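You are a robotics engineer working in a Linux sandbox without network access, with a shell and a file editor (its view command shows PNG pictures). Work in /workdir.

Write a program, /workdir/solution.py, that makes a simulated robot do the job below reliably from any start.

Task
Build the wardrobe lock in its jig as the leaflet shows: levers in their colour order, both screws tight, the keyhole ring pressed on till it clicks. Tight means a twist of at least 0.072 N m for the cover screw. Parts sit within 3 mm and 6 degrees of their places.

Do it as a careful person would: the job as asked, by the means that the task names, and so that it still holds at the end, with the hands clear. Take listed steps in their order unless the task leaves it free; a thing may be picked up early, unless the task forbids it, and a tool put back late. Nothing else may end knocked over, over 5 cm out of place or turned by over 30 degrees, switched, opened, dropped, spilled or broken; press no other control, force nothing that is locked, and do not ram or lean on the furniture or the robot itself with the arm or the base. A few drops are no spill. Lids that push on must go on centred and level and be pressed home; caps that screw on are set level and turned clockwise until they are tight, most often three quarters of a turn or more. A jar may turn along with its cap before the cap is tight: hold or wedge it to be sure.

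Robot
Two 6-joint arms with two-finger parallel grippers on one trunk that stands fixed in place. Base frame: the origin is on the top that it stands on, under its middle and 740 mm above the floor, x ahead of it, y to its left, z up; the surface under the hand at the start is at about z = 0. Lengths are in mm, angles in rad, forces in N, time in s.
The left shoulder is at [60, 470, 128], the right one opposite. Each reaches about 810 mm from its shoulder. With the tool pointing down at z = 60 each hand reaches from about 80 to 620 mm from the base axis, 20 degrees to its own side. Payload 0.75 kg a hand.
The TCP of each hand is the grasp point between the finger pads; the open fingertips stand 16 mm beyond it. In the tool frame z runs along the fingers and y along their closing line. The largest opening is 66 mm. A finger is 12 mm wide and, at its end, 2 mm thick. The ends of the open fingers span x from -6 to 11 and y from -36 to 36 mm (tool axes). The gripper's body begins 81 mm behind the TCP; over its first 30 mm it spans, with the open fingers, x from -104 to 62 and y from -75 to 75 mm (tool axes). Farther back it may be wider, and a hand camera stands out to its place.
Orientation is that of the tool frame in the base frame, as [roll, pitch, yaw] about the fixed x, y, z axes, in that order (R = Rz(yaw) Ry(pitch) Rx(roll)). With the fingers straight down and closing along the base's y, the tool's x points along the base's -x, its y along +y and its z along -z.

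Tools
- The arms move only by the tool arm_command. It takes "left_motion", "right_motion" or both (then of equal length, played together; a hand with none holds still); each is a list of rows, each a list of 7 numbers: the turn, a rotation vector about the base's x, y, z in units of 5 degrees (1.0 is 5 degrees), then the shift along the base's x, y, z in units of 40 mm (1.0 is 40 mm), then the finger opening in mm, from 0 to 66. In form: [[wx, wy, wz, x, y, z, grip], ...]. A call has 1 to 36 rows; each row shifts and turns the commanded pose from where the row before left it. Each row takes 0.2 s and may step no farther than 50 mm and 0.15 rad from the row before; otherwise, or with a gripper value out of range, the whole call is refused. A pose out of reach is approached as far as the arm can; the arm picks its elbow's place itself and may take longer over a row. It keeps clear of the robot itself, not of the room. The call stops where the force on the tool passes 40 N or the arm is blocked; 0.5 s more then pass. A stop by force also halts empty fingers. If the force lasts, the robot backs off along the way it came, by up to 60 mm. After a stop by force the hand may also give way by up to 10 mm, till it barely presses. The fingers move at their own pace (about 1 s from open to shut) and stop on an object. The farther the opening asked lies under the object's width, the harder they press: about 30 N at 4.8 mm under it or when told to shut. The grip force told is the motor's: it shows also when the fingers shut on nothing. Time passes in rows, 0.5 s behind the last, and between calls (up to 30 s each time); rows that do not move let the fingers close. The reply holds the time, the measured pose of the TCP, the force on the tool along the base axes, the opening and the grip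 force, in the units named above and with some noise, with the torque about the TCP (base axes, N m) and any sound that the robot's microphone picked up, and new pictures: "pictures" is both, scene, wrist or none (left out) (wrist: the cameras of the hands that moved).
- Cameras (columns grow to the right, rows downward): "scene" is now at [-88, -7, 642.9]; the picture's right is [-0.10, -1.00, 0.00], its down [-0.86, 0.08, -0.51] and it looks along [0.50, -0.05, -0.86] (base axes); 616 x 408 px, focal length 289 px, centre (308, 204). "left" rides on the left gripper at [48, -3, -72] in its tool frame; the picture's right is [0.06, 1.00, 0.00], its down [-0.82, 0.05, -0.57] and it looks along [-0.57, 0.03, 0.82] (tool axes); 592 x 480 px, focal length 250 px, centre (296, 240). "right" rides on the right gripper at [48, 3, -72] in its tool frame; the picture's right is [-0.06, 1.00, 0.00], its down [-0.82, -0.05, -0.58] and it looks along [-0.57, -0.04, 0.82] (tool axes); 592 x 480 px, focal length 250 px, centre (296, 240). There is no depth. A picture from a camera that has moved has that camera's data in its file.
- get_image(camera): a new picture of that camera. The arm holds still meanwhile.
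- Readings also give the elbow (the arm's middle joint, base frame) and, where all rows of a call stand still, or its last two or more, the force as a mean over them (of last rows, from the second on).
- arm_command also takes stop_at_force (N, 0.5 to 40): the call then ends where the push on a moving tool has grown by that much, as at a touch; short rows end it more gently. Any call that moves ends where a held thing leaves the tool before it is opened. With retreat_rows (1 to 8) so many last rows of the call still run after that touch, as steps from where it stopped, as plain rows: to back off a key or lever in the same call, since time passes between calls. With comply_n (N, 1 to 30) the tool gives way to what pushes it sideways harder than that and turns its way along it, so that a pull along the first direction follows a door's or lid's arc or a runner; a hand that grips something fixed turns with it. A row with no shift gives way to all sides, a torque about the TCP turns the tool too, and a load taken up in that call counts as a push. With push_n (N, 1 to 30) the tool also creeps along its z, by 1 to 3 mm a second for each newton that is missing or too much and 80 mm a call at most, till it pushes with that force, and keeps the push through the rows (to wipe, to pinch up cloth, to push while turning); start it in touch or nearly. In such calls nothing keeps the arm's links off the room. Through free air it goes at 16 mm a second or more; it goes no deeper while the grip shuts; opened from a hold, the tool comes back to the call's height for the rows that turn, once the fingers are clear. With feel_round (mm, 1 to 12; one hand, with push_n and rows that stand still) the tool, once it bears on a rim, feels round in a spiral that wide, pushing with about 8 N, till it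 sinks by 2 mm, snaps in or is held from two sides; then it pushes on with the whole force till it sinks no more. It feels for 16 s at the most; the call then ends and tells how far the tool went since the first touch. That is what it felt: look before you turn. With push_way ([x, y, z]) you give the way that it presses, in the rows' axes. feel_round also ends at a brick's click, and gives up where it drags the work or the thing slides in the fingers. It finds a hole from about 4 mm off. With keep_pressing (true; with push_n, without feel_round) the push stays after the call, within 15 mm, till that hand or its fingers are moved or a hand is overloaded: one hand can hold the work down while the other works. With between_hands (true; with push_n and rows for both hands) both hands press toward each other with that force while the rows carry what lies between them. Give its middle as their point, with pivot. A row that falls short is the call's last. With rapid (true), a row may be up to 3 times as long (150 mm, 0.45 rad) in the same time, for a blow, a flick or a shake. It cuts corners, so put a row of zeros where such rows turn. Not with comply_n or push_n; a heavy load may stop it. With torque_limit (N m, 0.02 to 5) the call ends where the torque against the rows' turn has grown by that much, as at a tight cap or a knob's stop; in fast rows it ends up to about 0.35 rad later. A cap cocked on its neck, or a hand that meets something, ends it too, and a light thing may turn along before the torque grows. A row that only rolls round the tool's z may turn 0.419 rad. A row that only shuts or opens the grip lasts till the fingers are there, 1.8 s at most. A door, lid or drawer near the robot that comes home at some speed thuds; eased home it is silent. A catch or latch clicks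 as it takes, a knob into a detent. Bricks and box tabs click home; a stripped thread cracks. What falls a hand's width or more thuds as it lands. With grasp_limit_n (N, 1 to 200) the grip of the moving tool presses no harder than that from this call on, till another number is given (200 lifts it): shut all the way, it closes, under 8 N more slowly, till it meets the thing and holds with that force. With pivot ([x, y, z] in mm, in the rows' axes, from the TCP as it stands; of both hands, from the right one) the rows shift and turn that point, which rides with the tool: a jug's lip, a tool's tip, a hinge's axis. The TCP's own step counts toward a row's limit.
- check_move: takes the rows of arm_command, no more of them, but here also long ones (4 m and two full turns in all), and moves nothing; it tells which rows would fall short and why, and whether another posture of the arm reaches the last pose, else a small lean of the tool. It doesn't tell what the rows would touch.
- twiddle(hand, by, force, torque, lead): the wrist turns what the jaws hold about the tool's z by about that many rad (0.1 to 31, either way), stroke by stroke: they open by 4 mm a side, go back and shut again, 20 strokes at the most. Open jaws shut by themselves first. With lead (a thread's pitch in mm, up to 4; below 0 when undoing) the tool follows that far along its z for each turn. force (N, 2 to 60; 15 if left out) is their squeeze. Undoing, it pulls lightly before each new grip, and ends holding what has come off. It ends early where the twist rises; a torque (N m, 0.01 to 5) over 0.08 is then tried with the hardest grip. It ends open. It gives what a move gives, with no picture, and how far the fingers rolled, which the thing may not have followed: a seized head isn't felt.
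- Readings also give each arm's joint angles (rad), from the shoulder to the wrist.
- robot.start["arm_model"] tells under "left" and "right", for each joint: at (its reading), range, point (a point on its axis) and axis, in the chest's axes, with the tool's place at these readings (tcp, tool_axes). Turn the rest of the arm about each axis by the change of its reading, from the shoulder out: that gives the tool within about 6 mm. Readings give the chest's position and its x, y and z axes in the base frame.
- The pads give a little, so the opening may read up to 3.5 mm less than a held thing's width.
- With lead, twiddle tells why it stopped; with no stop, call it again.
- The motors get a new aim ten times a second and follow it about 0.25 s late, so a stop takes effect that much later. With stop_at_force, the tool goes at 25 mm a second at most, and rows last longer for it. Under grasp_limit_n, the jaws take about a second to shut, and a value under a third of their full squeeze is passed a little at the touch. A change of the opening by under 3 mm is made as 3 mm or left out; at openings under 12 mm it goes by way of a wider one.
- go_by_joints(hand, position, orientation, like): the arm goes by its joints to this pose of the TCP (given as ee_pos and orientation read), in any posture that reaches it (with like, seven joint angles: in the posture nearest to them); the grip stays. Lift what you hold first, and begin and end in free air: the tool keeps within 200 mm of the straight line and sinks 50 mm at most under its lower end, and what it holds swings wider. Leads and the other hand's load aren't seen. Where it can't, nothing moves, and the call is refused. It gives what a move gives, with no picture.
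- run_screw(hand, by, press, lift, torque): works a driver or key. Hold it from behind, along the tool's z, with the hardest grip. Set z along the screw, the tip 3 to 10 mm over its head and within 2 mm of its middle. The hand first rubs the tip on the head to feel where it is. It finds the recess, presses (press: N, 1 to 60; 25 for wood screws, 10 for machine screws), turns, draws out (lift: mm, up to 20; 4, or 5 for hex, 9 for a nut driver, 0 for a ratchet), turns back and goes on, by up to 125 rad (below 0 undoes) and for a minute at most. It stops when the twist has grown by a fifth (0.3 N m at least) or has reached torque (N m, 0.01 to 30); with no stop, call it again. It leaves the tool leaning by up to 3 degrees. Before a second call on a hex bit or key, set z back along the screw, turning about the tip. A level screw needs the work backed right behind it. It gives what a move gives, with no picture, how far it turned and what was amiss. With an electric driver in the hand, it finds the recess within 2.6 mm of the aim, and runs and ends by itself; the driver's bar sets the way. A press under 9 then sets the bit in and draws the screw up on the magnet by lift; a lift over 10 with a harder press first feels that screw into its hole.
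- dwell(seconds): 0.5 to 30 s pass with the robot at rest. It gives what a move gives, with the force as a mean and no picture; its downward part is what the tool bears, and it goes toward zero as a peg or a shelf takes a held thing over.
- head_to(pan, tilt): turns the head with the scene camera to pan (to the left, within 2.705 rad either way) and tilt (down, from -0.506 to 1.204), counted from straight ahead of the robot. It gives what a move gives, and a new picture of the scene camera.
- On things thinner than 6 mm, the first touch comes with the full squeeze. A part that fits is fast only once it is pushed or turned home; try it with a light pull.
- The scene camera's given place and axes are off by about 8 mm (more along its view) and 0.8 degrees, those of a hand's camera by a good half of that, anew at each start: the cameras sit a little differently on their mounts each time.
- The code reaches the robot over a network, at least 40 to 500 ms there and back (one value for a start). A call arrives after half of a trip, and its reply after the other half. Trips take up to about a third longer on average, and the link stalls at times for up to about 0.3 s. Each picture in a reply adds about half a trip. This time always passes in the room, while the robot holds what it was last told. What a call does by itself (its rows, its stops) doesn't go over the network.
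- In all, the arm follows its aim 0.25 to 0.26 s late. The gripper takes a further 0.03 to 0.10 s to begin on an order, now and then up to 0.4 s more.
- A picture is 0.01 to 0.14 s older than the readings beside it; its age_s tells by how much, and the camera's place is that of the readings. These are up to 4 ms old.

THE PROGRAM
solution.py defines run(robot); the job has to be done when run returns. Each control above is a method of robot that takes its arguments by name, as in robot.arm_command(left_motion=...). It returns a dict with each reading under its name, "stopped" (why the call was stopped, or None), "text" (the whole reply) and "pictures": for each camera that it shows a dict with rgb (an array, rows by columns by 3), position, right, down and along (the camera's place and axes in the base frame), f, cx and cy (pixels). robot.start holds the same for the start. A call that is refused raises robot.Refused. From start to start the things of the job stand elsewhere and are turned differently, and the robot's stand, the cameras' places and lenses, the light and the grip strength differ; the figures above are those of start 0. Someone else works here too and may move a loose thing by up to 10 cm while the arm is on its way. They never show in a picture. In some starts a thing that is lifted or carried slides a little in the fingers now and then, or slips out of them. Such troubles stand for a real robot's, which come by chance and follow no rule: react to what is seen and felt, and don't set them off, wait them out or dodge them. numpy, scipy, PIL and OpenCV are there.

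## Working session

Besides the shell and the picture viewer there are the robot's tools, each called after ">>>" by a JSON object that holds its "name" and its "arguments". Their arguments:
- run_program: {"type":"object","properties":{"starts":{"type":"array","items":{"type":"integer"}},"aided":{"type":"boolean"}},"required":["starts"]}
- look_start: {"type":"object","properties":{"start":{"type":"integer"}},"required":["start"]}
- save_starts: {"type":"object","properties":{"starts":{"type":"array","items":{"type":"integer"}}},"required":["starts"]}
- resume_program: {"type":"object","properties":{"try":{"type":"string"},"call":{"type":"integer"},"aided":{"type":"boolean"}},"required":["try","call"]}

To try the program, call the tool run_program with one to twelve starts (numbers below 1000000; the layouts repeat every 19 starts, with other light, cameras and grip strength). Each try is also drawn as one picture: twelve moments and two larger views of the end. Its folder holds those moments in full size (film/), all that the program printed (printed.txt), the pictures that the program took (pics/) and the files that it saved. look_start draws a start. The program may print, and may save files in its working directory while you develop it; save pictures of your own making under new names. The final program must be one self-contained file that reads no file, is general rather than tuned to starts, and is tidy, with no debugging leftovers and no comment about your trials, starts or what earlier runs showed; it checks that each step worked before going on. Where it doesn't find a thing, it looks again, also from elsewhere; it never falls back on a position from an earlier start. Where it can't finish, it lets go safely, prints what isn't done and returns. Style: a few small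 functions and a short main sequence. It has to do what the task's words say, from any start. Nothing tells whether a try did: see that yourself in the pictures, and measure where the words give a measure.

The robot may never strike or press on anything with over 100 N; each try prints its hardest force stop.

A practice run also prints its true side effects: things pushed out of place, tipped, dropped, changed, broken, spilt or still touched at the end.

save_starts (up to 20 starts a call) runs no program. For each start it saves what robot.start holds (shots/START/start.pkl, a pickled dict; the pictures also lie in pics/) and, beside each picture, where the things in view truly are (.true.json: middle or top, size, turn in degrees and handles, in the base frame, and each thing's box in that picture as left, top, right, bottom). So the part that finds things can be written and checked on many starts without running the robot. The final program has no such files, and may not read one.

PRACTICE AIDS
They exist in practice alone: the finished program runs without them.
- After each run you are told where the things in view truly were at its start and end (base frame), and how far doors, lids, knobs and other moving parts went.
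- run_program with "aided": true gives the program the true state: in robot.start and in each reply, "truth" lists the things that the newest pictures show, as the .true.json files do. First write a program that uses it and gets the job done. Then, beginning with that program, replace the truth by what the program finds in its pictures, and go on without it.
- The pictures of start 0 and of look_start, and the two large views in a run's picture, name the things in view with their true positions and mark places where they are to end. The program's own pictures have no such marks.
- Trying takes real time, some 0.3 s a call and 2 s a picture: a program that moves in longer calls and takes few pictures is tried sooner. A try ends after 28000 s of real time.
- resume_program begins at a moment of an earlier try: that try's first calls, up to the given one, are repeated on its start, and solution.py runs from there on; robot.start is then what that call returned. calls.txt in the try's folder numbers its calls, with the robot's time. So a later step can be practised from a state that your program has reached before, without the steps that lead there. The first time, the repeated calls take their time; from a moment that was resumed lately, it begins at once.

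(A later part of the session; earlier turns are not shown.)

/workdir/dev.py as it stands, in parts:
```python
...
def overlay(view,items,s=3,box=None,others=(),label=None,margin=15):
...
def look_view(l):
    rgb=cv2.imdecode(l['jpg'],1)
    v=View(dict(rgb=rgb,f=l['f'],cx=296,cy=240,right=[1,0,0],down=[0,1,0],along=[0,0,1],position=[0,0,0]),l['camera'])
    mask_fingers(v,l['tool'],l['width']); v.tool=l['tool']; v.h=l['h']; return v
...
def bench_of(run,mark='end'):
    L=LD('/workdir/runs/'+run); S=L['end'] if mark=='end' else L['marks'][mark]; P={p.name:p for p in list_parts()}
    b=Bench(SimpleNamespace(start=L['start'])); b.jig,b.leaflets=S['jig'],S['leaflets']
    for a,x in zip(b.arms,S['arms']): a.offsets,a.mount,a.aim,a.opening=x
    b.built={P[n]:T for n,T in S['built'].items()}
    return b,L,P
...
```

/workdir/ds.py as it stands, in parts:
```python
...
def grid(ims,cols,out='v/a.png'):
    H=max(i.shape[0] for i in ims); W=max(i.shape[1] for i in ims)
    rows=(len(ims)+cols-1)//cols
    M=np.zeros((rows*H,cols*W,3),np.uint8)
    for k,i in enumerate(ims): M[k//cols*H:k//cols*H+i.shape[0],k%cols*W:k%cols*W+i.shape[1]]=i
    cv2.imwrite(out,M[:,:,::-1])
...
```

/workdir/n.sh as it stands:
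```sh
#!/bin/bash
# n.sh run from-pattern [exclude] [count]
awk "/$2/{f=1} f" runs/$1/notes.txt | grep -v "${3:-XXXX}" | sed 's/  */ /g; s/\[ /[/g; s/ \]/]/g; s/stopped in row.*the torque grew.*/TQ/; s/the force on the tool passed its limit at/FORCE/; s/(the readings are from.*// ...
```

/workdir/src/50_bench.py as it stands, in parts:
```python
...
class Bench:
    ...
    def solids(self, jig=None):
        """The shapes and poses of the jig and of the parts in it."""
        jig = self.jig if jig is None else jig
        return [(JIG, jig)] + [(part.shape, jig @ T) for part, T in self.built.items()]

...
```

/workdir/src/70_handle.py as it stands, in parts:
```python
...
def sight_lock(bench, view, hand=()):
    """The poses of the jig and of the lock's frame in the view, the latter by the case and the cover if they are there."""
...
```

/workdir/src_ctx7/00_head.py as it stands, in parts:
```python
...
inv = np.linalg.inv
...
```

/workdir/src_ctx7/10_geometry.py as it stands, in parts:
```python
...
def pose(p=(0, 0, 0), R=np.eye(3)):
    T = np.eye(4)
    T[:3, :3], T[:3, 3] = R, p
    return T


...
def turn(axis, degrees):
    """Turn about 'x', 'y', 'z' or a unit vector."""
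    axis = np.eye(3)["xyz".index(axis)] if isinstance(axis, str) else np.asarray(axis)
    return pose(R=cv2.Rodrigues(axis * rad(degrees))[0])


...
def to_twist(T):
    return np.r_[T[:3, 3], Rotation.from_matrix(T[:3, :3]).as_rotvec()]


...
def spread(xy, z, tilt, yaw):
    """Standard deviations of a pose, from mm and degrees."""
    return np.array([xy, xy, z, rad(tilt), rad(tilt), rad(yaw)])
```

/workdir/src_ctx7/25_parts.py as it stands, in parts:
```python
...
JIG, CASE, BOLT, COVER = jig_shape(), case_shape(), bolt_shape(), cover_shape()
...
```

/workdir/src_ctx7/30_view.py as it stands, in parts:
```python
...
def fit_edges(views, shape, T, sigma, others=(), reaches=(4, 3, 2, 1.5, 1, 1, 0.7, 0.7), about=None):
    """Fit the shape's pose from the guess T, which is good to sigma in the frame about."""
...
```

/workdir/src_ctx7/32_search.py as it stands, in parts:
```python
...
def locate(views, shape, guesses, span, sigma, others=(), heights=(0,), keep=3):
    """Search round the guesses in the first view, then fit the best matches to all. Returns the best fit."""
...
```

```bash
cd /workdir && cat > solution.py <<'E'
import time
def run(robot):
    w0, c0 = time.time(), time.process_time()
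    while time.process_time() - c0 < 8: sum(range(10000))
    w1 = time.time()
    robot.dwell(seconds=1)
    w2 = time.time()
    robot.dwell(seconds=20)
    w3 = time.time()
    robot.arm_command(left_motion=[[0, 0, 0, 0, 0, 0.02, 66]] * 36)
    w4 = time.time()
    robot.get_image(camera='left')
    print('%.0f' % (w0 % 1000), *['%.1f' % (b - a) for a, b in zip((w0, w1, w2, w3, w4), (w1, w2, w3, w4, time.time()))])
E
```

```text
(no output)
```

>>> {"name": "run_program", "arguments": {"starts": [3,7,18,4,0,1], "aided": true}}

```text
start 3: the program ran to its end; ended at 39 s after 4 calls; force stops 0; side effects: none; picture: runs/048_start3/film.png
truly, at the start (base frame, mm): lock case middle [214.0, -266.0, 27.0], turned 90.0 degrees; lock bolt middle [313.0, -239.0, 31.0], turned -90.0 degrees; guide sleeve middle [155.0, 87.0, 9.0], turned 66.0 degrees; key barrel middle [328.0, 73.0, 14.0], turned 80.0 degrees; red lock lever middle [352.0, 250.0, 23.0], turned -90.0 degrees; white lock lever middle [233.0, 178.0, 23.0], turned -93.0 degrees; blue lock lever middle [293.0, 250.0, 23.0], turned -89.0 degrees; purple lock lever middle [352.0, 158.0, 23.0], turned -90.0 degrees; green lock lever middle [230.0, 258.0, 23.0], turned -90.0 degrees; black lock lever middle [295.0, 169.0, 23.0], turned -89.0 degrees; lock cover middle [388.0, -247.0, 23.0], turned -90.0 degrees; cover screw middle [462.0, -295.0, 4.0], turned -47.0 degrees; keyhole ring middle [442.0, -14.0, 4.0], turned 49.0 degrees; lock leaflet middle [582.0, -30.0, 133.0], turned -90.0 degrees; cross screwdriver middle [378.0, -397.0, 15.0], turned 26.0 degrees; new spring middle [243.0, 510.0, 20.0], turned -90.0 degrees
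truly, at the end (base frame, mm): lock case middle [214.0, -266.0, 27.0], turned 90.0 degrees; lock bolt middle [313.0, -239.0, 31.0], turned -90.0 degrees; guide sleeve middle [155.0, 87.0, 9.0], turned 66.0 degrees; key barrel middle [328.0, 73.0, 14.0], turned 80.0 degrees; red lock lever middle [352.0, 250.0, 23.0], turned -90.0 degrees; white lock lever middle [233.0, 178.0, 23.0], turned -93.0 degrees; blue lock lever middle [293.0, 250.0, 23.0], turned -89.0 degrees; purple lock lever middle [352.0, 158.0, 23.0], turned -90.0 degrees; green lock lever middle [230.0, 258.0, 23.0], turned -90.0 degrees; black lock lever middle [295.0, 169.0, 23.0], turned -89.0 degrees; lock cover middle [388.0, -247.0, 23.0], turned -90.0 degrees; cover screw middle [462.0, -295.0, 4.0], turned -47.0 degrees; keyhole ring middle [442.0, -14.0, 4.0], turned 49.0 degrees; lock leaflet middle [582.0, -30.0, 133.0], turned -90.0 degrees; cross screwdriver middle [378.0, -397.0, 15.0], turned 26.0 degrees
446 19.4 6.7 8.6 3.7 0.6

start 7: the program ran to its end; ended at 38 s after 4 calls; force stops 0; side effects: none; picture: runs/048_start7/film.png
truly, at the start (base frame, mm): lock case middle [156.0, -214.0, 22.0], turned -3.0 degrees; lock bolt middle [313.0, -239.0, 31.0], turned -90.0 degrees; guide sleeve middle [103.0, -35.0, 9.0], turned 35.0 degrees; key barrel middle [165.0, 74.0, 14.0], turned -16.0 degrees; red lock lever middle [354.0, 255.0, 23.0], turned -85.0 degrees; white lock lever middle [231.0, 178.0, 23.0], turned -84.0 degrees; blue lock lever middle [296.0, 244.0, 23.0], turned -89.0 degrees; purple lock lever middle [352.0, 158.0, 23.0], turned -90.0 degrees; green lock lever middle [235.0, 265.0, 23.0], turned -94.0 degrees; black lock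 lever middle [291.0, 158.0, 23.0], turned -90.0 degrees; lock cover middle [391.0, -237.0, 23.0], turned -87.0 degrees; keyhole ring middle [444.0, -69.0, 4.0], turned 67.0 degrees; lock leaflet middle [582.0, -30.0, 133.0], turned -90.0 degrees; new spring middle [243.0, 510.0, 20.0], turned -90.0 degrees; cross screwdriver middle [353.0, -401.0, 15.0], turned 30.0 degrees
truly, at the end (base frame, mm): lock case middle [156.0, -214.0, 22.0], turned -3.0 degrees; lock bolt middle [313.0, -239.0, 31.0], turned -90.0 degrees; guide sleeve middle [103.0, -35.0, 9.0], turned 35.0 degrees; key barrel middle [165.0, 74.0, 14.0], turned -16.0 degrees; red lock lever middle [354.0, 255.0, 23.0], turned -85.0 degrees; white lock lever middle [231.0, 178.0, 23.0], turned -84.0 degrees; blue lock lever middle [296.0, 244.0, 23.0], turned -89.0 degrees; purple lock lever middle [352.0, 158.0, 23.0], turned -90.0 degrees; green lock lever middle [235.0, 265.0, 23.0], turned -94.0 degrees; black lock lever middle [291.0, 158.0, 23.0], turned -90.0 degrees; lock cover middle [391.0, -237.0, 23.0], turned -87.0 degrees; keyhole ring middle [444.0, -69.0, 4.0], turned 67.0 degrees; lock leaflet middle [582.0, -30.0, 133.0], turned -90.0 degrees; new spring middle [243.0, 510.0, 20.0], turned -90.0 degrees; cross screwdriver middle [353.0, -401.0, 15.0], turned 30.0 degrees
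446 19.5 4.0 11.1 3.6 0.5

start 18: the program ran to its end; ended at 38 s after 4 calls; force stops 0; side effects: none; picture: runs/048_start18/film.png
truly, at the start (base frame, mm): lock case middle [164.0, -149.0, 22.0], turned -109.0 degrees; lock bolt middle [313.0, -189.0, 31.0], turned -90.0 degrees; guide sleeve middle [254.0, 139.0, 9.0], turned -161.0 degrees; key barrel middle [140.0, 49.0, 14.0], turned 104.0 degrees; red lock lever middle [354.0, 314.0, 23.0], turned -86.0 degrees; white lock lever middle [234.0, 220.0, 23.0], turned -92.0 degrees; blue lock lever middle [290.0, 308.0, 23.0], turned -90.0 degrees; purple lock lever middle [352.0, 208.0, 23.0], turned -90.0 degrees; green lock lever middle [230.0, 308.0, 23.0], turned -90.0 degrees; black lock lever middle [292.0, 204.0, 23.0], turned -86.0 degrees; lock cover middle [396.0, -187.0, 23.0], turned -93.0 degrees; cover screw middle [336.0, 53.0, 4.0], turned -155.0 degrees; keyhole ring middle [75.0, 188.0, 4.0], turned 0.0 degrees; lock leaflet middle [547.0, -15.0, 133.0], turned -91.0 degrees; new spring middle [243.0, 560.0, 20.0], turned -90.0 degrees; cross screwdriver middle [254.0, -358.0, 15.0], turned 23.0 degrees
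truly, at the end (base frame, mm): lock case middle [164.0, -149.0, 22.0], turned -109.0 degrees; lock bolt middle [313.0, -189.0, 31.0], turned -90.0 degrees; guide sleeve middle [254.0, 139.0, 9.0], turned -161.0 degrees; key barrel middle [140.0, 49.0, 14.0], turned 104.0 degrees; red lock lever middle [354.0, 314.0, 23.0], turned -86.0 degrees; white lock lever middle [234.0, 220.0, 23.0], turned -92.0 degrees; blue lock lever middle [290.0, 308.0, 23.0], turned -90.0 degrees; purple lock lever middle [352.0, 208.0, 23.0], turned -90.0 degrees; green lock lever middle [230.0, 308.0, 23.0], turned -90.0 degrees; black lock lever middle [292.0, 204.0, 23.0], turned -86.0 degrees; lock cover middle [396.0, -187.0, 23.0], turned -93.0 degrees; cover screw middle [336.0, 53.0, 4.0], turned -155.0 degrees; keyhole ring middle [75.0, 188.0, 4.0], turned 0.0 degrees; lock leaflet middle [547.0, -15.0, 133.0], turned -91.0 degrees; new spring middle [243.0, 560.0, 20.0], turned -90.0 degrees; cross screwdriver middle [254.0, -358.0, 15.0], turned 23.0 degrees
447 19.4 6.4 9.6 3.8 0.5

start 4: the program ran to its end; ended at 39 s after 4 calls; force stops 0; side effects: none; picture: runs/048_start4/film.png
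truly, at the start (base frame, mm): lock case middle [90.0, -142.0, 21.0], turned 14.0 degrees; lock bolt middle [227.0, -188.0, 21.0], turned -83.0 degrees; guide sleeve middle [73.0, 222.0, 9.0], turned 141.0 degrees; key barrel middle [276.0, -42.0, 14.0], turned 150.0 degrees; red lock lever middle [301.0, 308.0, 23.0], turned -90.0 degrees; white lock lever middle [182.0, 208.0, 23.0], turned -90.0 degrees; blue lock lever middle [240.0, 308.0, 23.0], turned -90.0 degrees; purple lock lever middle [301.0, 223.0, 23.0], turned -92.0 degrees; green lock lever middle [182.0, 302.0, 23.0], turned -86.0 degrees; black lock lever middle [241.0, 208.0, 23.0], turned -90.0 degrees; lock cover middle [338.0, -190.0, 23.0], turned -90.0 degrees; cover screw middle [360.0, 75.0, 4.0], turned -166.0 degrees; cover screw middle [282.0, 120.0, 4.0], turned -22.0 degrees; keyhole ring middle [280.0, 11.0, 4.0], turned -79.0 degrees; lock leaflet middle [503.0, 42.0, 133.0], turned -86.0 degrees; cross screwdriver middle [336.0, -294.0, 15.0], turned 3.0 degrees
truly, at the end (base frame, mm): lock case middle [90.0, -142.0, 21.0], turned 14.0 degrees; lock bolt middle [227.0, -188.0, 21.0], turned -83.0 degrees; guide sleeve middle [73.0, 222.0, 9.0], turned 141.0 degrees; key barrel middle [276.0, -42.0, 14.0], turned 150.0 degrees; red lock lever middle [301.0, 308.0, 23.0], turned -90.0 degrees; white lock lever middle [182.0, 208.0, 23.0], turned -90.0 degrees; blue lock lever middle [240.0, 308.0, 23.0], turned -90.0 degrees; purple lock lever middle [301.0, 223.0, 23.0], turned -92.0 degrees; green lock lever middle [182.0, 302.0, 23.0], turned -86.0 degrees; black lock lever middle [241.0, 208.0, 23.0], turned -90.0 degrees; lock cover middle [338.0, -190.0, 23.0], turned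 -90.0 degrees; cover screw middle [360.0, 75.0, 4.0], turned -166.0 degrees; cover screw middle [282.0, 120.0, 4.0], turned -22.0 degrees; keyhole ring middle [280.0, 11.0, 4.0], turned -79.0 degrees; lock leaflet middle [503.0, 42.0, 133.0], turned -86.0 degrees; cross screwdriver middle [336.0, -294.0, 15.0], turned 3.0 degrees
457 14.2 5.8 9.4 4.0 0.6

start 0: the program ran to its end; ended at 39 s after 4 calls; force stops 0; side effects: none; picture: runs/048_start0/film.png
truly, at the start (base frame, mm): lock case middle [212.0, -105.0, 21.0], turned 3.0 degrees; lock bolt middle [363.0, -289.0, 31.0], turned -90.0 degrees; key barrel middle [120.0, -156.0, 14.0], turned 167.0 degrees; red lock lever middle [401.0, 208.0, 23.0], turned -90.0 degrees; white lock lever middle [282.0, 108.0, 23.0], turned -90.0 degrees; blue lock lever middle [344.0, 191.0, 23.0], turned -81.0 degrees; purple lock lever middle [402.0, 108.0, 23.0], turned -90.0 degrees; green lock lever middle [284.0, 208.0, 23.0], turned -88.0 degrees; black lock lever middle [341.0, 108.0, 23.0], turned -90.0 degrees; lock cover middle [438.0, -290.0, 23.0], turned -90.0 degrees; cover screw middle [509.0, -290.0, 4.0], turned -59.0 degrees; cover screw middle [488.0, -180.0, 4.0], turned 63.0 degrees; keyhole ring middle [478.0, -73.0, 4.0], turned -143.0 degrees; lock leaflet middle [629.0, -46.0, 133.0], turned -91.0 degrees; cross screwdriver middle [287.0, -436.0, 15.0], turned -20.0 degrees; new spring middle [293.0, 460.0, 20.0], turned -90.0 degrees
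truly, at the end (base frame, mm): lock case middle [212.0, -105.0, 21.0], turned 3.0 degrees; lock bolt middle [363.0, -289.0, 31.0], turned -90.0 degrees; key barrel middle [120.0, -156.0, 14.0], turned 167.0 degrees; red lock lever middle [401.0, 208.0, 23.0], turned -90.0 degrees; white lock lever middle [282.0, 108.0, 23.0], turned -90.0 degrees; blue lock lever middle [344.0, 191.0, 23.0], turned -81.0 degrees; purple lock lever middle [402.0, 108.0, 23.0], turned -90.0 degrees; green lock lever middle [284.0, 208.0, 23.0], turned -88.0 degrees; black lock lever middle [341.0, 108.0, 23.0], turned -90.0 degrees; lock cover middle [438.0, -290.0, 23.0], turned -90.0 degrees; cover screw middle [509.0, -290.0, 4.0], turned -59.0 degrees; cover screw middle [488.0, -180.0, 4.0], turned 63.0 degrees; keyhole ring middle [478.0, -73.0, 4.0], turned -143.0 degrees; lock leaflet middle [629.0, -46.0, 133.0], turned -91.0 degrees; cross screwdriver middle [287.0, -436.0, 15.0], turned -20.0 degrees
456 14.7 5.8 8.8 3.9 0.6

start 1: the program ran to its end; ended at 38 s after 4 calls; force stops 0; side effects: none; picture: runs/048_start1/film.png
truly, at the start (base frame, mm): lock case middle [137.0, -235.0, 26.0], turned -4.0 degrees; lock bolt middle [263.0, -189.0, 31.0], turned -90.0 degrees; guide sleeve middle [116.0, 164.0, 9.0], turned 125.0 degrees; key barrel middle [327.0, -77.0, 23.0], turned -110.0 degrees; red lock lever middle [301.0, 308.0, 23.0], turned -90.0 degrees; white lock lever middle [182.0, 208.0, 23.0], turned -90.0 degrees; blue lock lever middle [244.0, 303.0, 23.0], turned -89.0 degrees; purple lock lever middle [302.0, 208.0, 23.0], turned -90.0 degrees; green lock lever middle [183.0, 303.0, 23.0], turned -88.0 degrees; black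 lock lever middle [241.0, 208.0, 23.0], turned -90.0 degrees; lock cover middle [339.0, -196.0, 23.0], turned -88.0 degrees; cover screw middle [166.0, -89.0, 4.0], turned -128.0 degrees; keyhole ring middle [93.0, 29.0, 4.0], turned 165.0 degrees; lock leaflet middle [512.0, 2.0, 133.0], turned -84.0 degrees; cross screwdriver middle [195.0, -336.0, 15.0], turned 6.0 degrees; new spring middle [193.0, 560.0, 20.0], turned -90.0 degrees
truly, at the end (base frame, mm): lock case middle [137.0, -235.0, 26.0], turned -4.0 degrees; lock bolt middle [263.0, -189.0, 31.0], turned -90.0 degrees; key barrel middle [327.0, -77.0, 23.0], turned -110.0 degrees; red lock lever middle [301.0, 308.0, 23.0], turned -90.0 degrees; white lock lever middle [182.0, 208.0, 23.0], turned -90.0 degrees; blue lock lever middle [244.0, 303.0, 23.0], turned -89.0 degrees; purple lock lever middle [302.0, 208.0, 23.0], turned -90.0 degrees; green lock lever middle [183.0, 303.0, 23.0], turned -88.0 degrees; black lock lever middle [241.0, 208.0, 23.0], turned -90.0 degrees; lock cover middle [339.0, -196.0, 23.0], turned -88.0 degrees; cover screw middle [166.0, -89.0, 4.0], turned -128.0 degrees; keyhole ring middle [93.0, 29.0, 4.0], turned 165.0 degrees; lock leaflet middle [512.0, 2.0, 133.0], turned -84.0 degrees; cross screwdriver middle [195.0, -336.0, 15.0], turned 6.0 degrees
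447 19.4 6.1 9.7 4.0 0.6
```

View /workdir/runs/047_start3/film.png

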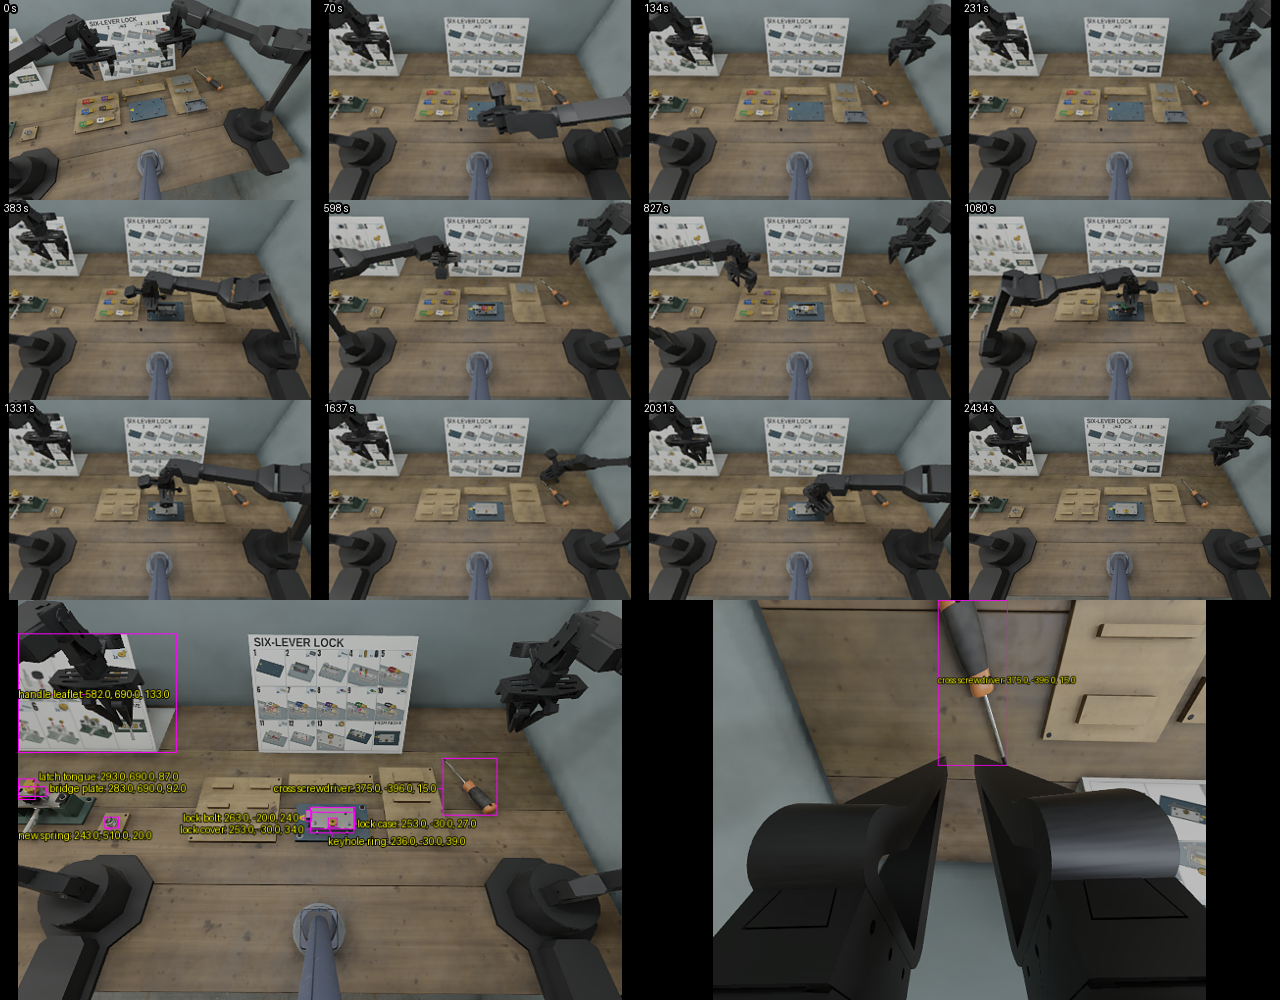

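```bash
cd /workdir && ./build.sh hooks.py && cat dev.py ds.py trec.py sub.py && cat src/25_parts.py src/40_kin.py
```

```text
1818 solution.py
import glob,pickle,sys,json,time
for _f in sorted(glob.glob('/workdir/src/*.py')):
    exec(compile(open(_f).read(),_f,'exec'))
from ds import *
np.set_printoptions(precision=2,suppress=True,linewidth=160)
def overlay(view,items,s=3,box=None,others=(),label=None,margin=15):
    im=view.rgb; allp=[]
    for shape,T in items:
        P,t=visible_edges(view,shape,T,others)
        if len(P): allp.append(view.project(apply(T,P)))
    allp=np.vstack(allp) if allp else np.array([[0,0],[591,479.]])
    if box is None:
        x0,y0=np.maximum(allp.min(0)-margin,0).astype(int); x1,y1=np.minimum(allp.max(0)+margin,im.shape[1::-1]).astype(int)
    else: x0,y0,x1,y1=box
    if s>20: s=s/max(x1-x0,y1-y0)
    c=crop(im,x0,y0,x1,y1,s,label,0,0.7)
    for u,v in allp:
        cv2.circle(c,(int((u-x0+.5)*s*16-8),int((v-y0+.5)*s*16-8)),12,(255,0,0),-1,cv2.LINE_AA,4)
    return c
def bundle(make,params,free,obs,iters=8,reaches=(3,2,1.5,1,1,.8,.7,.7),psig=1.0):
    """obs: list of [view,T]; refines params and poses"""
    p0=dict(params)
    for it in range(iters):
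        reach=reaches[min(it,len(reaches)-1)]
        sh=make(params); eps=1e-4
        shs=[make({**params,k:params[k]+eps}) for k in free]
        n=len(free); H=np.eye(n)/psig**2; g=np.array([p0[k]-params[k] for k in free])/psig**2
        back=[];sc=[]
        for o in obs:
            view,T=o[:2]
            f=fit_edges([view],sh,T,spread(10,10,5,5),reaches=(reach,reach)); T=o[1]=f.T; sc.append(f.score)
            eye=apply(inv(T),view.eye); P,t=sh.edges(eye)
            keep=view.sees(apply(T,P))&(norm(np.cross(t,unit(P-eye)),axis=1)>.25)&~sh.hides(P,eye)
            off,st,J=edge_terms(view,P[keep],t[keep],T,reach)
            K=[]
            for s2 in shs:
                P2,_=s2.edges(eye)
                K.append(((P2-P)[keep]/eps*J[:,:3]).sum(1) if len(P2)==len(P) else np.zeros(keep.sum()))
            K=np.array(K).T; w=st/(1+(off/(.6*reach))**2)**2
            A=J.T*w@J+np.diag(1/spread(10,10,5,5)**2); B=J.T*w@K
            H+=K.T*w@K-B.T@np.linalg.solve(A,B); g+=K.T@(w*off)-B.T@np.linalg.solve(A,J.T@(w*off))
            back.append((A,B,J.T@(w*off)))
        d=np.linalg.solve(H,g)
        for k,x in zip(free,d): params[k]+=x
        for o,(A,B,b) in zip(obs,back): o[1]=o[1]@from_twist(np.linalg.solve(A,b-B@d))
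    print('scores',np.array(sc)); sd=np.sqrt(np.diag(inv(H)))
    print(', '.join(f'{k}={params[k]:.2f}({s:.2f})' for k,s in zip(free,sd)))
    return params
def rough_mask(view):
    g=cv2.GaussianBlur(view.rgb.astype('f4').max(2),(0,0),1)
    m=np.zeros(g.shape,'u1')
    cv2.fillPoly(m,[np.array([[0,215],[215,175],[222,215],[140,480],[0,480]]),np.array([[592,225],[365,180],[358,220],[440,480],[592,480]])],1)
    view.free=1-m
    return view
def multi(v,sh,T,r=8,n=1,sig=spread(8,6,3,4),reaches=(10,7,5,4,3,2,1.5,1.5),yaws=(0,)):
    best=None
    for dx in np.linspace(-r,r,2*n+1):
      for dy in np.linspace(-r,r,2*n+1):
       for a in yaws:
        f=fit_edges([v],sh,shift(dx,dy,0)@T@turn('z',a),sig,reaches=reaches)
        if best is None or f.score>best.score: best=f
    return best
def V(r): return rough_mask(View(r['pictures'][r['h']]))
def toolT(r,h): return pose(r[h+'_ee_pos'],Rotation.from_euler('xyz',r[h+'_orientation']).as_matrix())
def nominal(r,h): return inv(toolT(r,h))@View(r['pictures'][h]).camera
def HV(r,mount,h=None,tool=None):
    h=h or r['h']; tool=toolT(r,h) if tool is None else tool
    v=View(r['pictures'][h],tool@mount); mask_fingers(v,tool,r[h+'_width']); return v
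JIGS={0:(300,-80),1:(200,20),2:(250,-80),3:(250,-30),4:(200,20),5:(250,-30),6:(250,-30),7:(250,-30),8:(250,-130),9:(250,-30),10:(300,20),11:(300,20),12:(300,-80),13:(200,20),14:(200,20),15:(250,20),16:(300,-80),17:(250,-130),18:(250,20)}
RUNS=sorted(glob.glob('/workdir/runs/01[23]_start*'))
def look_view(l):
    rgb=cv2.imdecode(l['jpg'],1)
    v=View(dict(rgb=rgb,f=l['f'],cx=296,cy=240,right=[1,0,0],down=[0,1,0],along=[0,0,1],position=[0,0,0]),l['camera'])
    mask_fingers(v,l['tool'],l['width']); v.tool=l['tool']; v.h=l['h']; return v
def LD(run): return pickle.load(open(run+'/log.pkl','rb'))
def note(*a): pass
def err(*a): pass
def true(*a): return ""
def bench_of(run,mark='end'):
    L=LD('/workdir/runs/'+run); S=L['end'] if mark=='end' else L['marks'][mark]; P={p.name:p for p in list_parts()}
    b=Bench(SimpleNamespace(start=L['start'])); b.jig,b.leaflets=S['jig'],S['leaflets']
    for a,x in zip(b.arms,S['arms']): a.offsets,a.mount,a.aim,a.opening=x
    b.built={P[n]:T for n,T in S['built'].items()}
    return b,L,P
def show(run,idx,cols=4,s=.8,box=None):
    L=LD('/workdir/runs/'+run); ims=[]
    for i in idx:
        im=cv2.imdecode(L['looks'][i]['jpg'],1); x0,y0,x1,y1=box or (0,0,592,480)
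        ims.append(crop(im,x0,y0,x1,y1,s,i,0))
    return ims
import pickle,numpy as np,cv2
def load(run):
    return pickle.load(open(f'runs/{run}/log.pkl','rb'))
def img(r): return r['pictures'][r['h']]['rgb']
def grid(ims,cols,out='v/a.png'):
    H=max(i.shape[0] for i in ims); W=max(i.shape[1] for i in ims)
    rows=(len(ims)+cols-1)//cols
    M=np.zeros((rows*H,cols*W,3),np.uint8)
    for k,i in enumerate(ims): M[k//cols*H:k//cols*H+i.shape[0],k%cols*W:k%cols*W+i.shape[1]]=i
    cv2.imwrite(out,M[:,:,::-1])
def crop(im,x0,y0,x1,y1,s,label=None,ticks=20,gamma=0.75):
    c=cv2.resize(im[y0:y1,x0:x1],None,fx=s,fy=s,interpolation=cv2.INTER_CUBIC)
    c=(255*(c/255.)**gamma).astype(np.uint8)
    if ticks:
        for x in range(-(-x0//ticks)*ticks,x1,ticks):
            X=int((x-x0+.5)*s); cv2.line(c,(X,0),(X,6),(0,255,255),1); cv2.putText(c,str(x),(X-10,16),0,0.33,(0,255,255),1)
        for y in range(-(-y0//ticks)*ticks,y1,ticks):
            Y=int((y-y0+.5)*s); cv2.line(c,(0,Y),(6,Y),(0,255,255),1); cv2.putText(c,str(y),(8,Y+3),0,0.33,(0,255,255),1)
    if label is not None: cv2.putText(c,str(label),(35,35),0,0.6,(255,255,0),2)
    return c
def camT(p):
    T=np.eye(4); T[:3,:3]=np.array([p['right'],p['down'],p['along']]).T; T[:3,3]=p['position']; return T
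def rect(im,Tco,f,z,x0,x1,y0,y1,s,step=10,label=None):
    # Tco: object->camera ; output x right, y up
    xs=x0+(np.arange(int((x1-x0)*s))+.5)/s; ys=y1-(np.arange(int((y1-y0)*s))+.5)/s
    X,Y=np.meshgrid(xs,ys); P=np.stack([X,Y,X*0+z],-1)@Tco[:3,:3].T+Tco[:3,3]
    u=P[...,0]/P[...,2]*f+im.shape[1]/2-.5; v=P[...,1]/P[...,2]*f+im.shape[0]/2-.5
    c=cv2.remap(im,u.astype('f4'),v.astype('f4'),cv2.INTER_CUBIC)
    c=(255*(c/255.)**0.75).astype(np.uint8)
    if step:
      for x in range(-(-x0//step)*step,x1,step):
        cv2.putText(c,str(x),(int((x-x0)*s)-8,12),0,0.35,(0,255,255),1)
        for y in range(-(-y0//step)*step,y1,step):
            cv2.circle(c,(int((x-x0)*s),int((y1-y)*s)),1,(255,0,255),-1)
      for y in range(-(-y0//step)*step,y1,step): cv2.putText(c,str(y),(0,int((y1-y)*s)+4),0,0.35,(0,255,255),1)
    if label is not None: cv2.putText(c,str(label),(35,35),0,0.6,(255,255,0),2)
    return c
def T4(p,yaw=0):
    a=np.radians(yaw); T=np.eye(4); T[:2,:2]=[[np.cos(a),-np.sin(a)],[np.sin(a),np.cos(a)]]; T[:3,3]=p; return T
import dev
from dev import *
def fake(run,idx,name,spot=None,size=300):
    b,L,P=bench_of(run); part=P.get(name,DRIVER); names=list(P)
    if name in names: b.built={p:T for p,T in b.built.items() if names.index(p.name)<names.index(name)}
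    views=[look_view(L['looks'][i]) for i in idx]
    dev.look_at=lambda *a,**k: views
    if spot is None: spot=views[0].on_plane(np.array([296,135.]),15)
    t=time.time(); f=inspect(b,None,part,np.array(spot),open_table(b,True),True)
    key={'case': 'lock case', 'bolt': 'lock bolt', 'cover': 'lock cover', 'screwdriver': 'cross screwdriver'}.get(name, 'cover screw' if 'screw' in name else name.replace(' lever', ' lock lever'))
    p=part.shape.points
    print(run,idx,name,'%.2f %.2f %d'%(f.belief,f.score,f.count),apply(f.T,(p.min(0)+p.max(0))/2).round(),'%.0f %.0f | %.0fs'%(yaw_of(f.T),tilt_of(f.T),time.time()-t),str([(t['centre'],t['yaw'],t['tilt']) for t in L['looks'][idx[0]]['truth'] or [] if t['name']==key]).replace('.0',''))
    return [overlay(v,[(part.shape,f.T)],size,margin=40,label='%.2f'%f.belief) for v in views]
def go(a): return fake(*a)
def batch(cases,cols=4):
    from multiprocessing import Pool
    with Pool(2) as p: grid(sum(p.map(go,cases,1),[]),cols)
def sub(f,a,b,n=1):
    f='/workdir/'+f
    s=open(f).read(); assert a in s,(f,a); open(f,'w').write(s.replace(a,b,n))


# ---------------------------------------------------------------- the parts
# The lock's frame has its origin under the middle of the case and x toward the levers' pivot.

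PIVOT, KEY, GUIDE, BOSSES = (32, 10), (0, -16.5), (-31, -6.3), [(-41, -18), (41, -18)]
FLOOR, RIM, LEAF = 3.0, 21.0, 2.4


def pin(x, y, r, tip, z0, z1, taper=3.0):
    return x, y, 0, [(r, z0), (r, z1 - taper), (tip, z1)]


def uprights(outline, z0, z1):
    return [[(x, y, z0), (x, y, z1)] for x, y in outline]


def jig_shape():
    pins = [(36, 33.3), (-36, 33.3), (36, -33.3), (-36, -33.3), (-56.4, -13.95), (56.4, -12.1)]
    mark = [(-88.9, 9.95), (-67.7, 0.45), (-67.7, 19.45)]
    return Shape([(-10.5, -0.8, box(-89.8, 89.8, -51.3, 51.3))], [pin(x, y, 3.8, 2.15, 0, 9.7, 8.3) for x, y in pins],
                 [loop(mark, 0.25), loop(arc(-78, -40, 7.7), 0.9), loop(arc(78, 40, 7.7), 0.9)], 2.5, False)


def case_shape():
    inner = [(-49, 26), (49, 26), (49, -26), (-49, -26), (-49, -0.3)]
    wall = ([(-52, -0.3)] + arc(-48.7, -25.7, 3.3, 180, 270) + arc(48.7, -25.7, 3.3, -90, 0)
            + arc(48.7, 25.7, 3.3, 0, 90) + arc(-48.7, 25.7, 3.3, 90, 180)
            + [(-52, 20.6), (-49, 20.6)] + inner)
    posts = [pin(*PIVOT, 2.9, 2.1, FLOOR, 29), pin(*KEY, 2.9, 2.1, FLOOR, 17.5), pin(*GUIDE, 2.4, 1.5, FLOOR, 17.5)]
    bosses = [(x, y, 2.1, [(5.1, FLOOR), (5.1, RIM)]) for x, y in BOSSES]
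    lines = [loop(box(-52, 52, -29, 29, 3.3), 0.6), [(x, y, FLOOR) for x, y in inner]]
    return Shape([(0, RIM, wall)], posts + bosses, lines, 2, False)


def bolt_shape():
    plate = [(-26.8, -10), (6.5, -10), (6.5, -5), (15.8, -5), (15.8, -10), (55, -10), (55, 10), (-26.8, 10)]
    head, stump = box(-55, -26.8, -9.8, 9.8), box(-0.4, 2.7, -0.5, 2.5)
    return Shape([(0, 2, plate, box(38, 47.7, -3.15, 3.15)), (0, 15.7, head), (2, 17, stump)],
                 lines=uprights(head, 0, 15.7) + uprights(stump, 2, 17))


def lever_shape(belly):
    """A lever with its origin in the pivot hole. Its belly and its gate go with its colour."""
    gate = belly - 15.6
    outline = (arc(0, 0, 9, -85, 85) + [(-21.6, 11)] + arc(-52, 8, 3, 90, 180) + arc(-52, -8, 3, 180, 270)
               + [(-45, -11), (-37, -belly), (-27, -belly), (-17.5, -10.2)])
    window = [(-46.7, -3.75), (-36.8, -3.75), (-36.8, gate - 1), (-32.8, gate - 1), (-32.8, -5), (-25.9, -5),
              (-25.9, 6.3), (-32.8, 6.3), (-32.8, gate + 1), (-36.8, gate + 1), (-36.8, 4.65), (-46.7, 4.65)]
    return Shape([(0, LEAF, outline, window, arc(0, 0, 3.3))], (), [[(-20.9, -10, LEAF), (-20.9, 10, LEAF)]], 1.2, False)


def cover_shape():
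    holes = [arc(*PIVOT, 3.3), arc(*KEY, 6.25)] + [arc(x, y, 2.5) for x, y in BOSSES]
    return Shape([(0, 2, box(-52, 52, -29, 29, 3.4), *holes)], feet=False)


JIG, CASE, BOLT, COVER = jig_shape(), case_shape(), bolt_shape(), cover_shape()
TRAYS = Shape([(-12, 0, box(-345, -135, -55, 136)), (-12, -2, box(-114, 114, 100, 150)), (-12, 0, box(135, 286, -60, 175))], cell=0.5)
BARREL = Shape(lathes=[(0, 0, 3.05, [(5.9, 0), (5.9, 26.7), (5.1, 28)])], lines=[loop(arc(0, 0, 5.9), 26.7)])
SLEEVE = Shape(lathes=[(0, 0, 2.6, [(5.35, 0), (5.35, 17)])])
RING = Shape(lathes=[(0, 0, 6.1, [(10.9, 0), (10.9, 6.8), (9.9, 8)])], lines=[loop(arc(0, 0, 10.9), 6.8), loop(arc(0, 0, 6.1), 0)])
SCREW = Shape(lathes=[(0, 0, 0, [(1.4, 0), (2.05, 0.6), (2.05, 9.6), (4.15, 9.6), (4.15, 12.8), (3.1, 14)])],
              lines=[loop(arc(0, 0, 4.15), z) for z in (9.6, 12.8)], step=1)
SCREWDRIVER = Loft([(0, 0.7, 0), (5, 2.75, 0), (14, 2.75, 0), (99.9, 2.75, 0)]
                   + [(z, r, 0.08) for z, r in ((100.4, 7.4), (103.4, 11.55), (108.4, 12.4), (115, 11.6), (124.7, 11.75),
                                                (142, 14.3), (165, 15.1), (186.5, 15.3), (196, 14), (201.5, 9.1), (204, 1))],
                   seams=[2, 8, 11])


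# ---------------------------------------------------------------- kinematics

TIP = np.array([3.3, 0.0, 16.0])
DOWN = turn("y", 180)


def spin_z(a):
    c, s = np.cos(a), np.sin(a)
    return np.array([[c, -s, 0], [s, c, 0], [0, 0, 1]])


def spin_y(a):
    c, s = np.cos(a), np.sin(a)
    return np.array([[c, 0, s], [0, 1, 0], [-s, 0, c]])


class Chain:
    """An arm's six joints: waist, shoulder, elbow and a spherical wrist."""

    def __init__(self, start, hand):
        model = start["arm_model"][hand]
        points = np.array(model["point"]) + start["chest position"]
        self.shoulder, elbow, wrist = points[1], points[3], points[5]
        self.sense = np.sign(model["axis"][0][2])
        self.upper, self.fore = norm(elbow - self.shoulder), norm(wrist - elbow)
        self.hand = norm(np.array(model["tcp"]) + start["chest position"] - wrist)
        upper = elbow - self.shoulder
        out = np.cross(model["axis"][1], (0, 0, 1))
        self.crank = np.arctan2(upper @ out, upper[2]) - model["at"][1]

    def frames(self, q):
        """The joints' places and axes, and the tool's pose."""
        s = self.sense
        waist = spin_z(s * q[0])
        elbow = self.shoulder + waist @ spin_y(q[1] + self.crank)[:, 2] * self.upper
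        fore = waist @ spin_y(q[1] + q[2])
        wrist = elbow + fore[:, 2] * self.fore
        rolled = fore @ spin_z(s * q[3])
        R = rolled @ spin_y(q[4]) @ spin_z(s * q[5])
        places = np.array([self.shoulder, self.shoulder, elbow, wrist, wrist, wrist])
        axes = np.array([(0, 0, s), waist[:, 1], waist[:, 1], s * fore[:, 2], rolled[:, 1], s * R[:, 2]])
        return places, axes, pose(wrist + R[:, 2] * self.hand, R)

    def tool(self, q):
        return self.frames(q)[2]

    def joints(self, T, roll=0.0):
        """The elbow-up joint angles for a tool pose, with the last one nearest to roll."""
        d = T[:3, 3] - T[:3, 2] * self.hand - self.shoulder
        bearing, reach, a, b = np.arctan2(d[1], d[0]), norm(d), self.upper, self.fore
        bend = np.arccos(np.clip((reach ** 2 - a ** 2 - b ** 2) / (2 * a * b), -1, 1))
        lean = np.arctan2(norm(d[:2]), d[2]) - np.arctan2(b * np.sin(bend), a + b * np.cos(bend))
        W = (spin_z(bearing) @ spin_y(lean + bend)).T @ T[:3, :3]
        s = self.sense
        last = s * np.arctan2(W[2, 1], -W[2, 0])
        return np.array([s * bearing, lean - self.crank, bend + self.crank, s * np.arctan2(W[1, 2], W[0, 2]),
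                         np.arccos(np.clip(W[2, 2], -1, 1)), roll + (last - roll + np.pi) % (2 * np.pi) - np.pi])
```

```bash
cd /workdir && ./n.sh 047_start18 "done key" "settle|through|hover|miss|down|held" 14 | cut -c1-150; cat > t.py <<'E'
from dev import *
b,L,P=bench_of('047_start3','black lever')
ims=[]
for i in (106,111,112,113):
    l=L['looks'][i]; v=look_view(l)
    c=[t for t in l['truth'] if t['name']=='lock cover'][0]
    Tc=locate([v],COVER,[pose(c['centre'])@turn('z',-90)],5,spread(2,2,2,2)).T
    hand=[(COVER,Tc)]
    f=locate([v], JIG, [b.jig], 5, spread(2, 1, 0.5, 1), b.solids()[1:] + hand, keep=2)
    f2=fit_edges([v], JIG, b.jig, spread(1, 1, 0.5, 1), b.solids()[1:] + hand, (2,2,1.5,1,1,.7,.7))
    jig,lock=sight_lock(b,v,hand)
    print(i,f.score,f.count,to_twist(inv(b.jig)@f.T)[:3],f2.score,to_twist(inv(b.jig)@f2.T)[:3],to_twist(inv(b.jig)@lock)[:3])
    ims.append(overlay(v,[(JIG,jig)],.8,(0,0,592,400),others=hand+b.solids(jig)[1:]))
grid(ims,2)
E
python t.py
```

```text
573/198 ==== done key barrel
577/200 inspect guide sleeve False 0.62 tilt 0.23 [-1.4 -2.3 -0.1] 
577/200 plan left 0.82 -10.00
579/201 hover 0.76 69 [-0. -0.7 -0.4]
580/201 settle 1 [-0.4 0.6 -0.5]
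582/201 down [17.5 2.1 -0.9]
584/201 grip -0.88 9.60 [0.6 0.9 0.7]
587/202 held 0.60 32 [-0. 0.1 0. 0.1 -0.1 -0.1] [([248, 53, 51], 123, 1)]
587/202 miss [1.8 1.6 27.6]
591/202 settle 4 [-0.1 -0.1 -0.]
592/203 held 0.60 32 [0. -0. -0. 0.3 -0.2 -0.2] [([246, 51, 47], 123, 1)]
592/203 miss [-0.5 -0.2 23.6]
597/203 down [19.5 10.3 8.1 6.2 3.7 0.5]
597/203 lower 4.11 0.52 [-0.4 0.3]
106 0.7034956811669622 123 [-0.05 -0.48  0.31] 0.7081837228444283 [-0.04 -0.46  0.31] [-0.7  -0.54  0.59]
111 0.7443547355037226 113 [-4.75 -0.48  0.57] 0.7229539459072235 [ 0.17 -0.39  0.59] [-5.34 -0.65  0.84]
112 0.7320524851535831 115 [-0.05 -0.5   0.7 ] 0.737228849825791 [-0.05 -0.48  0.7 ] [-0.43 -0.56  0.98]
113 0.7029248723134277 127 [ 0.31 -0.39  0.4 ] 0.7050351522679342 [ 0.29 -0.38  0.41] [-0.36 -0.59  0.68]
```

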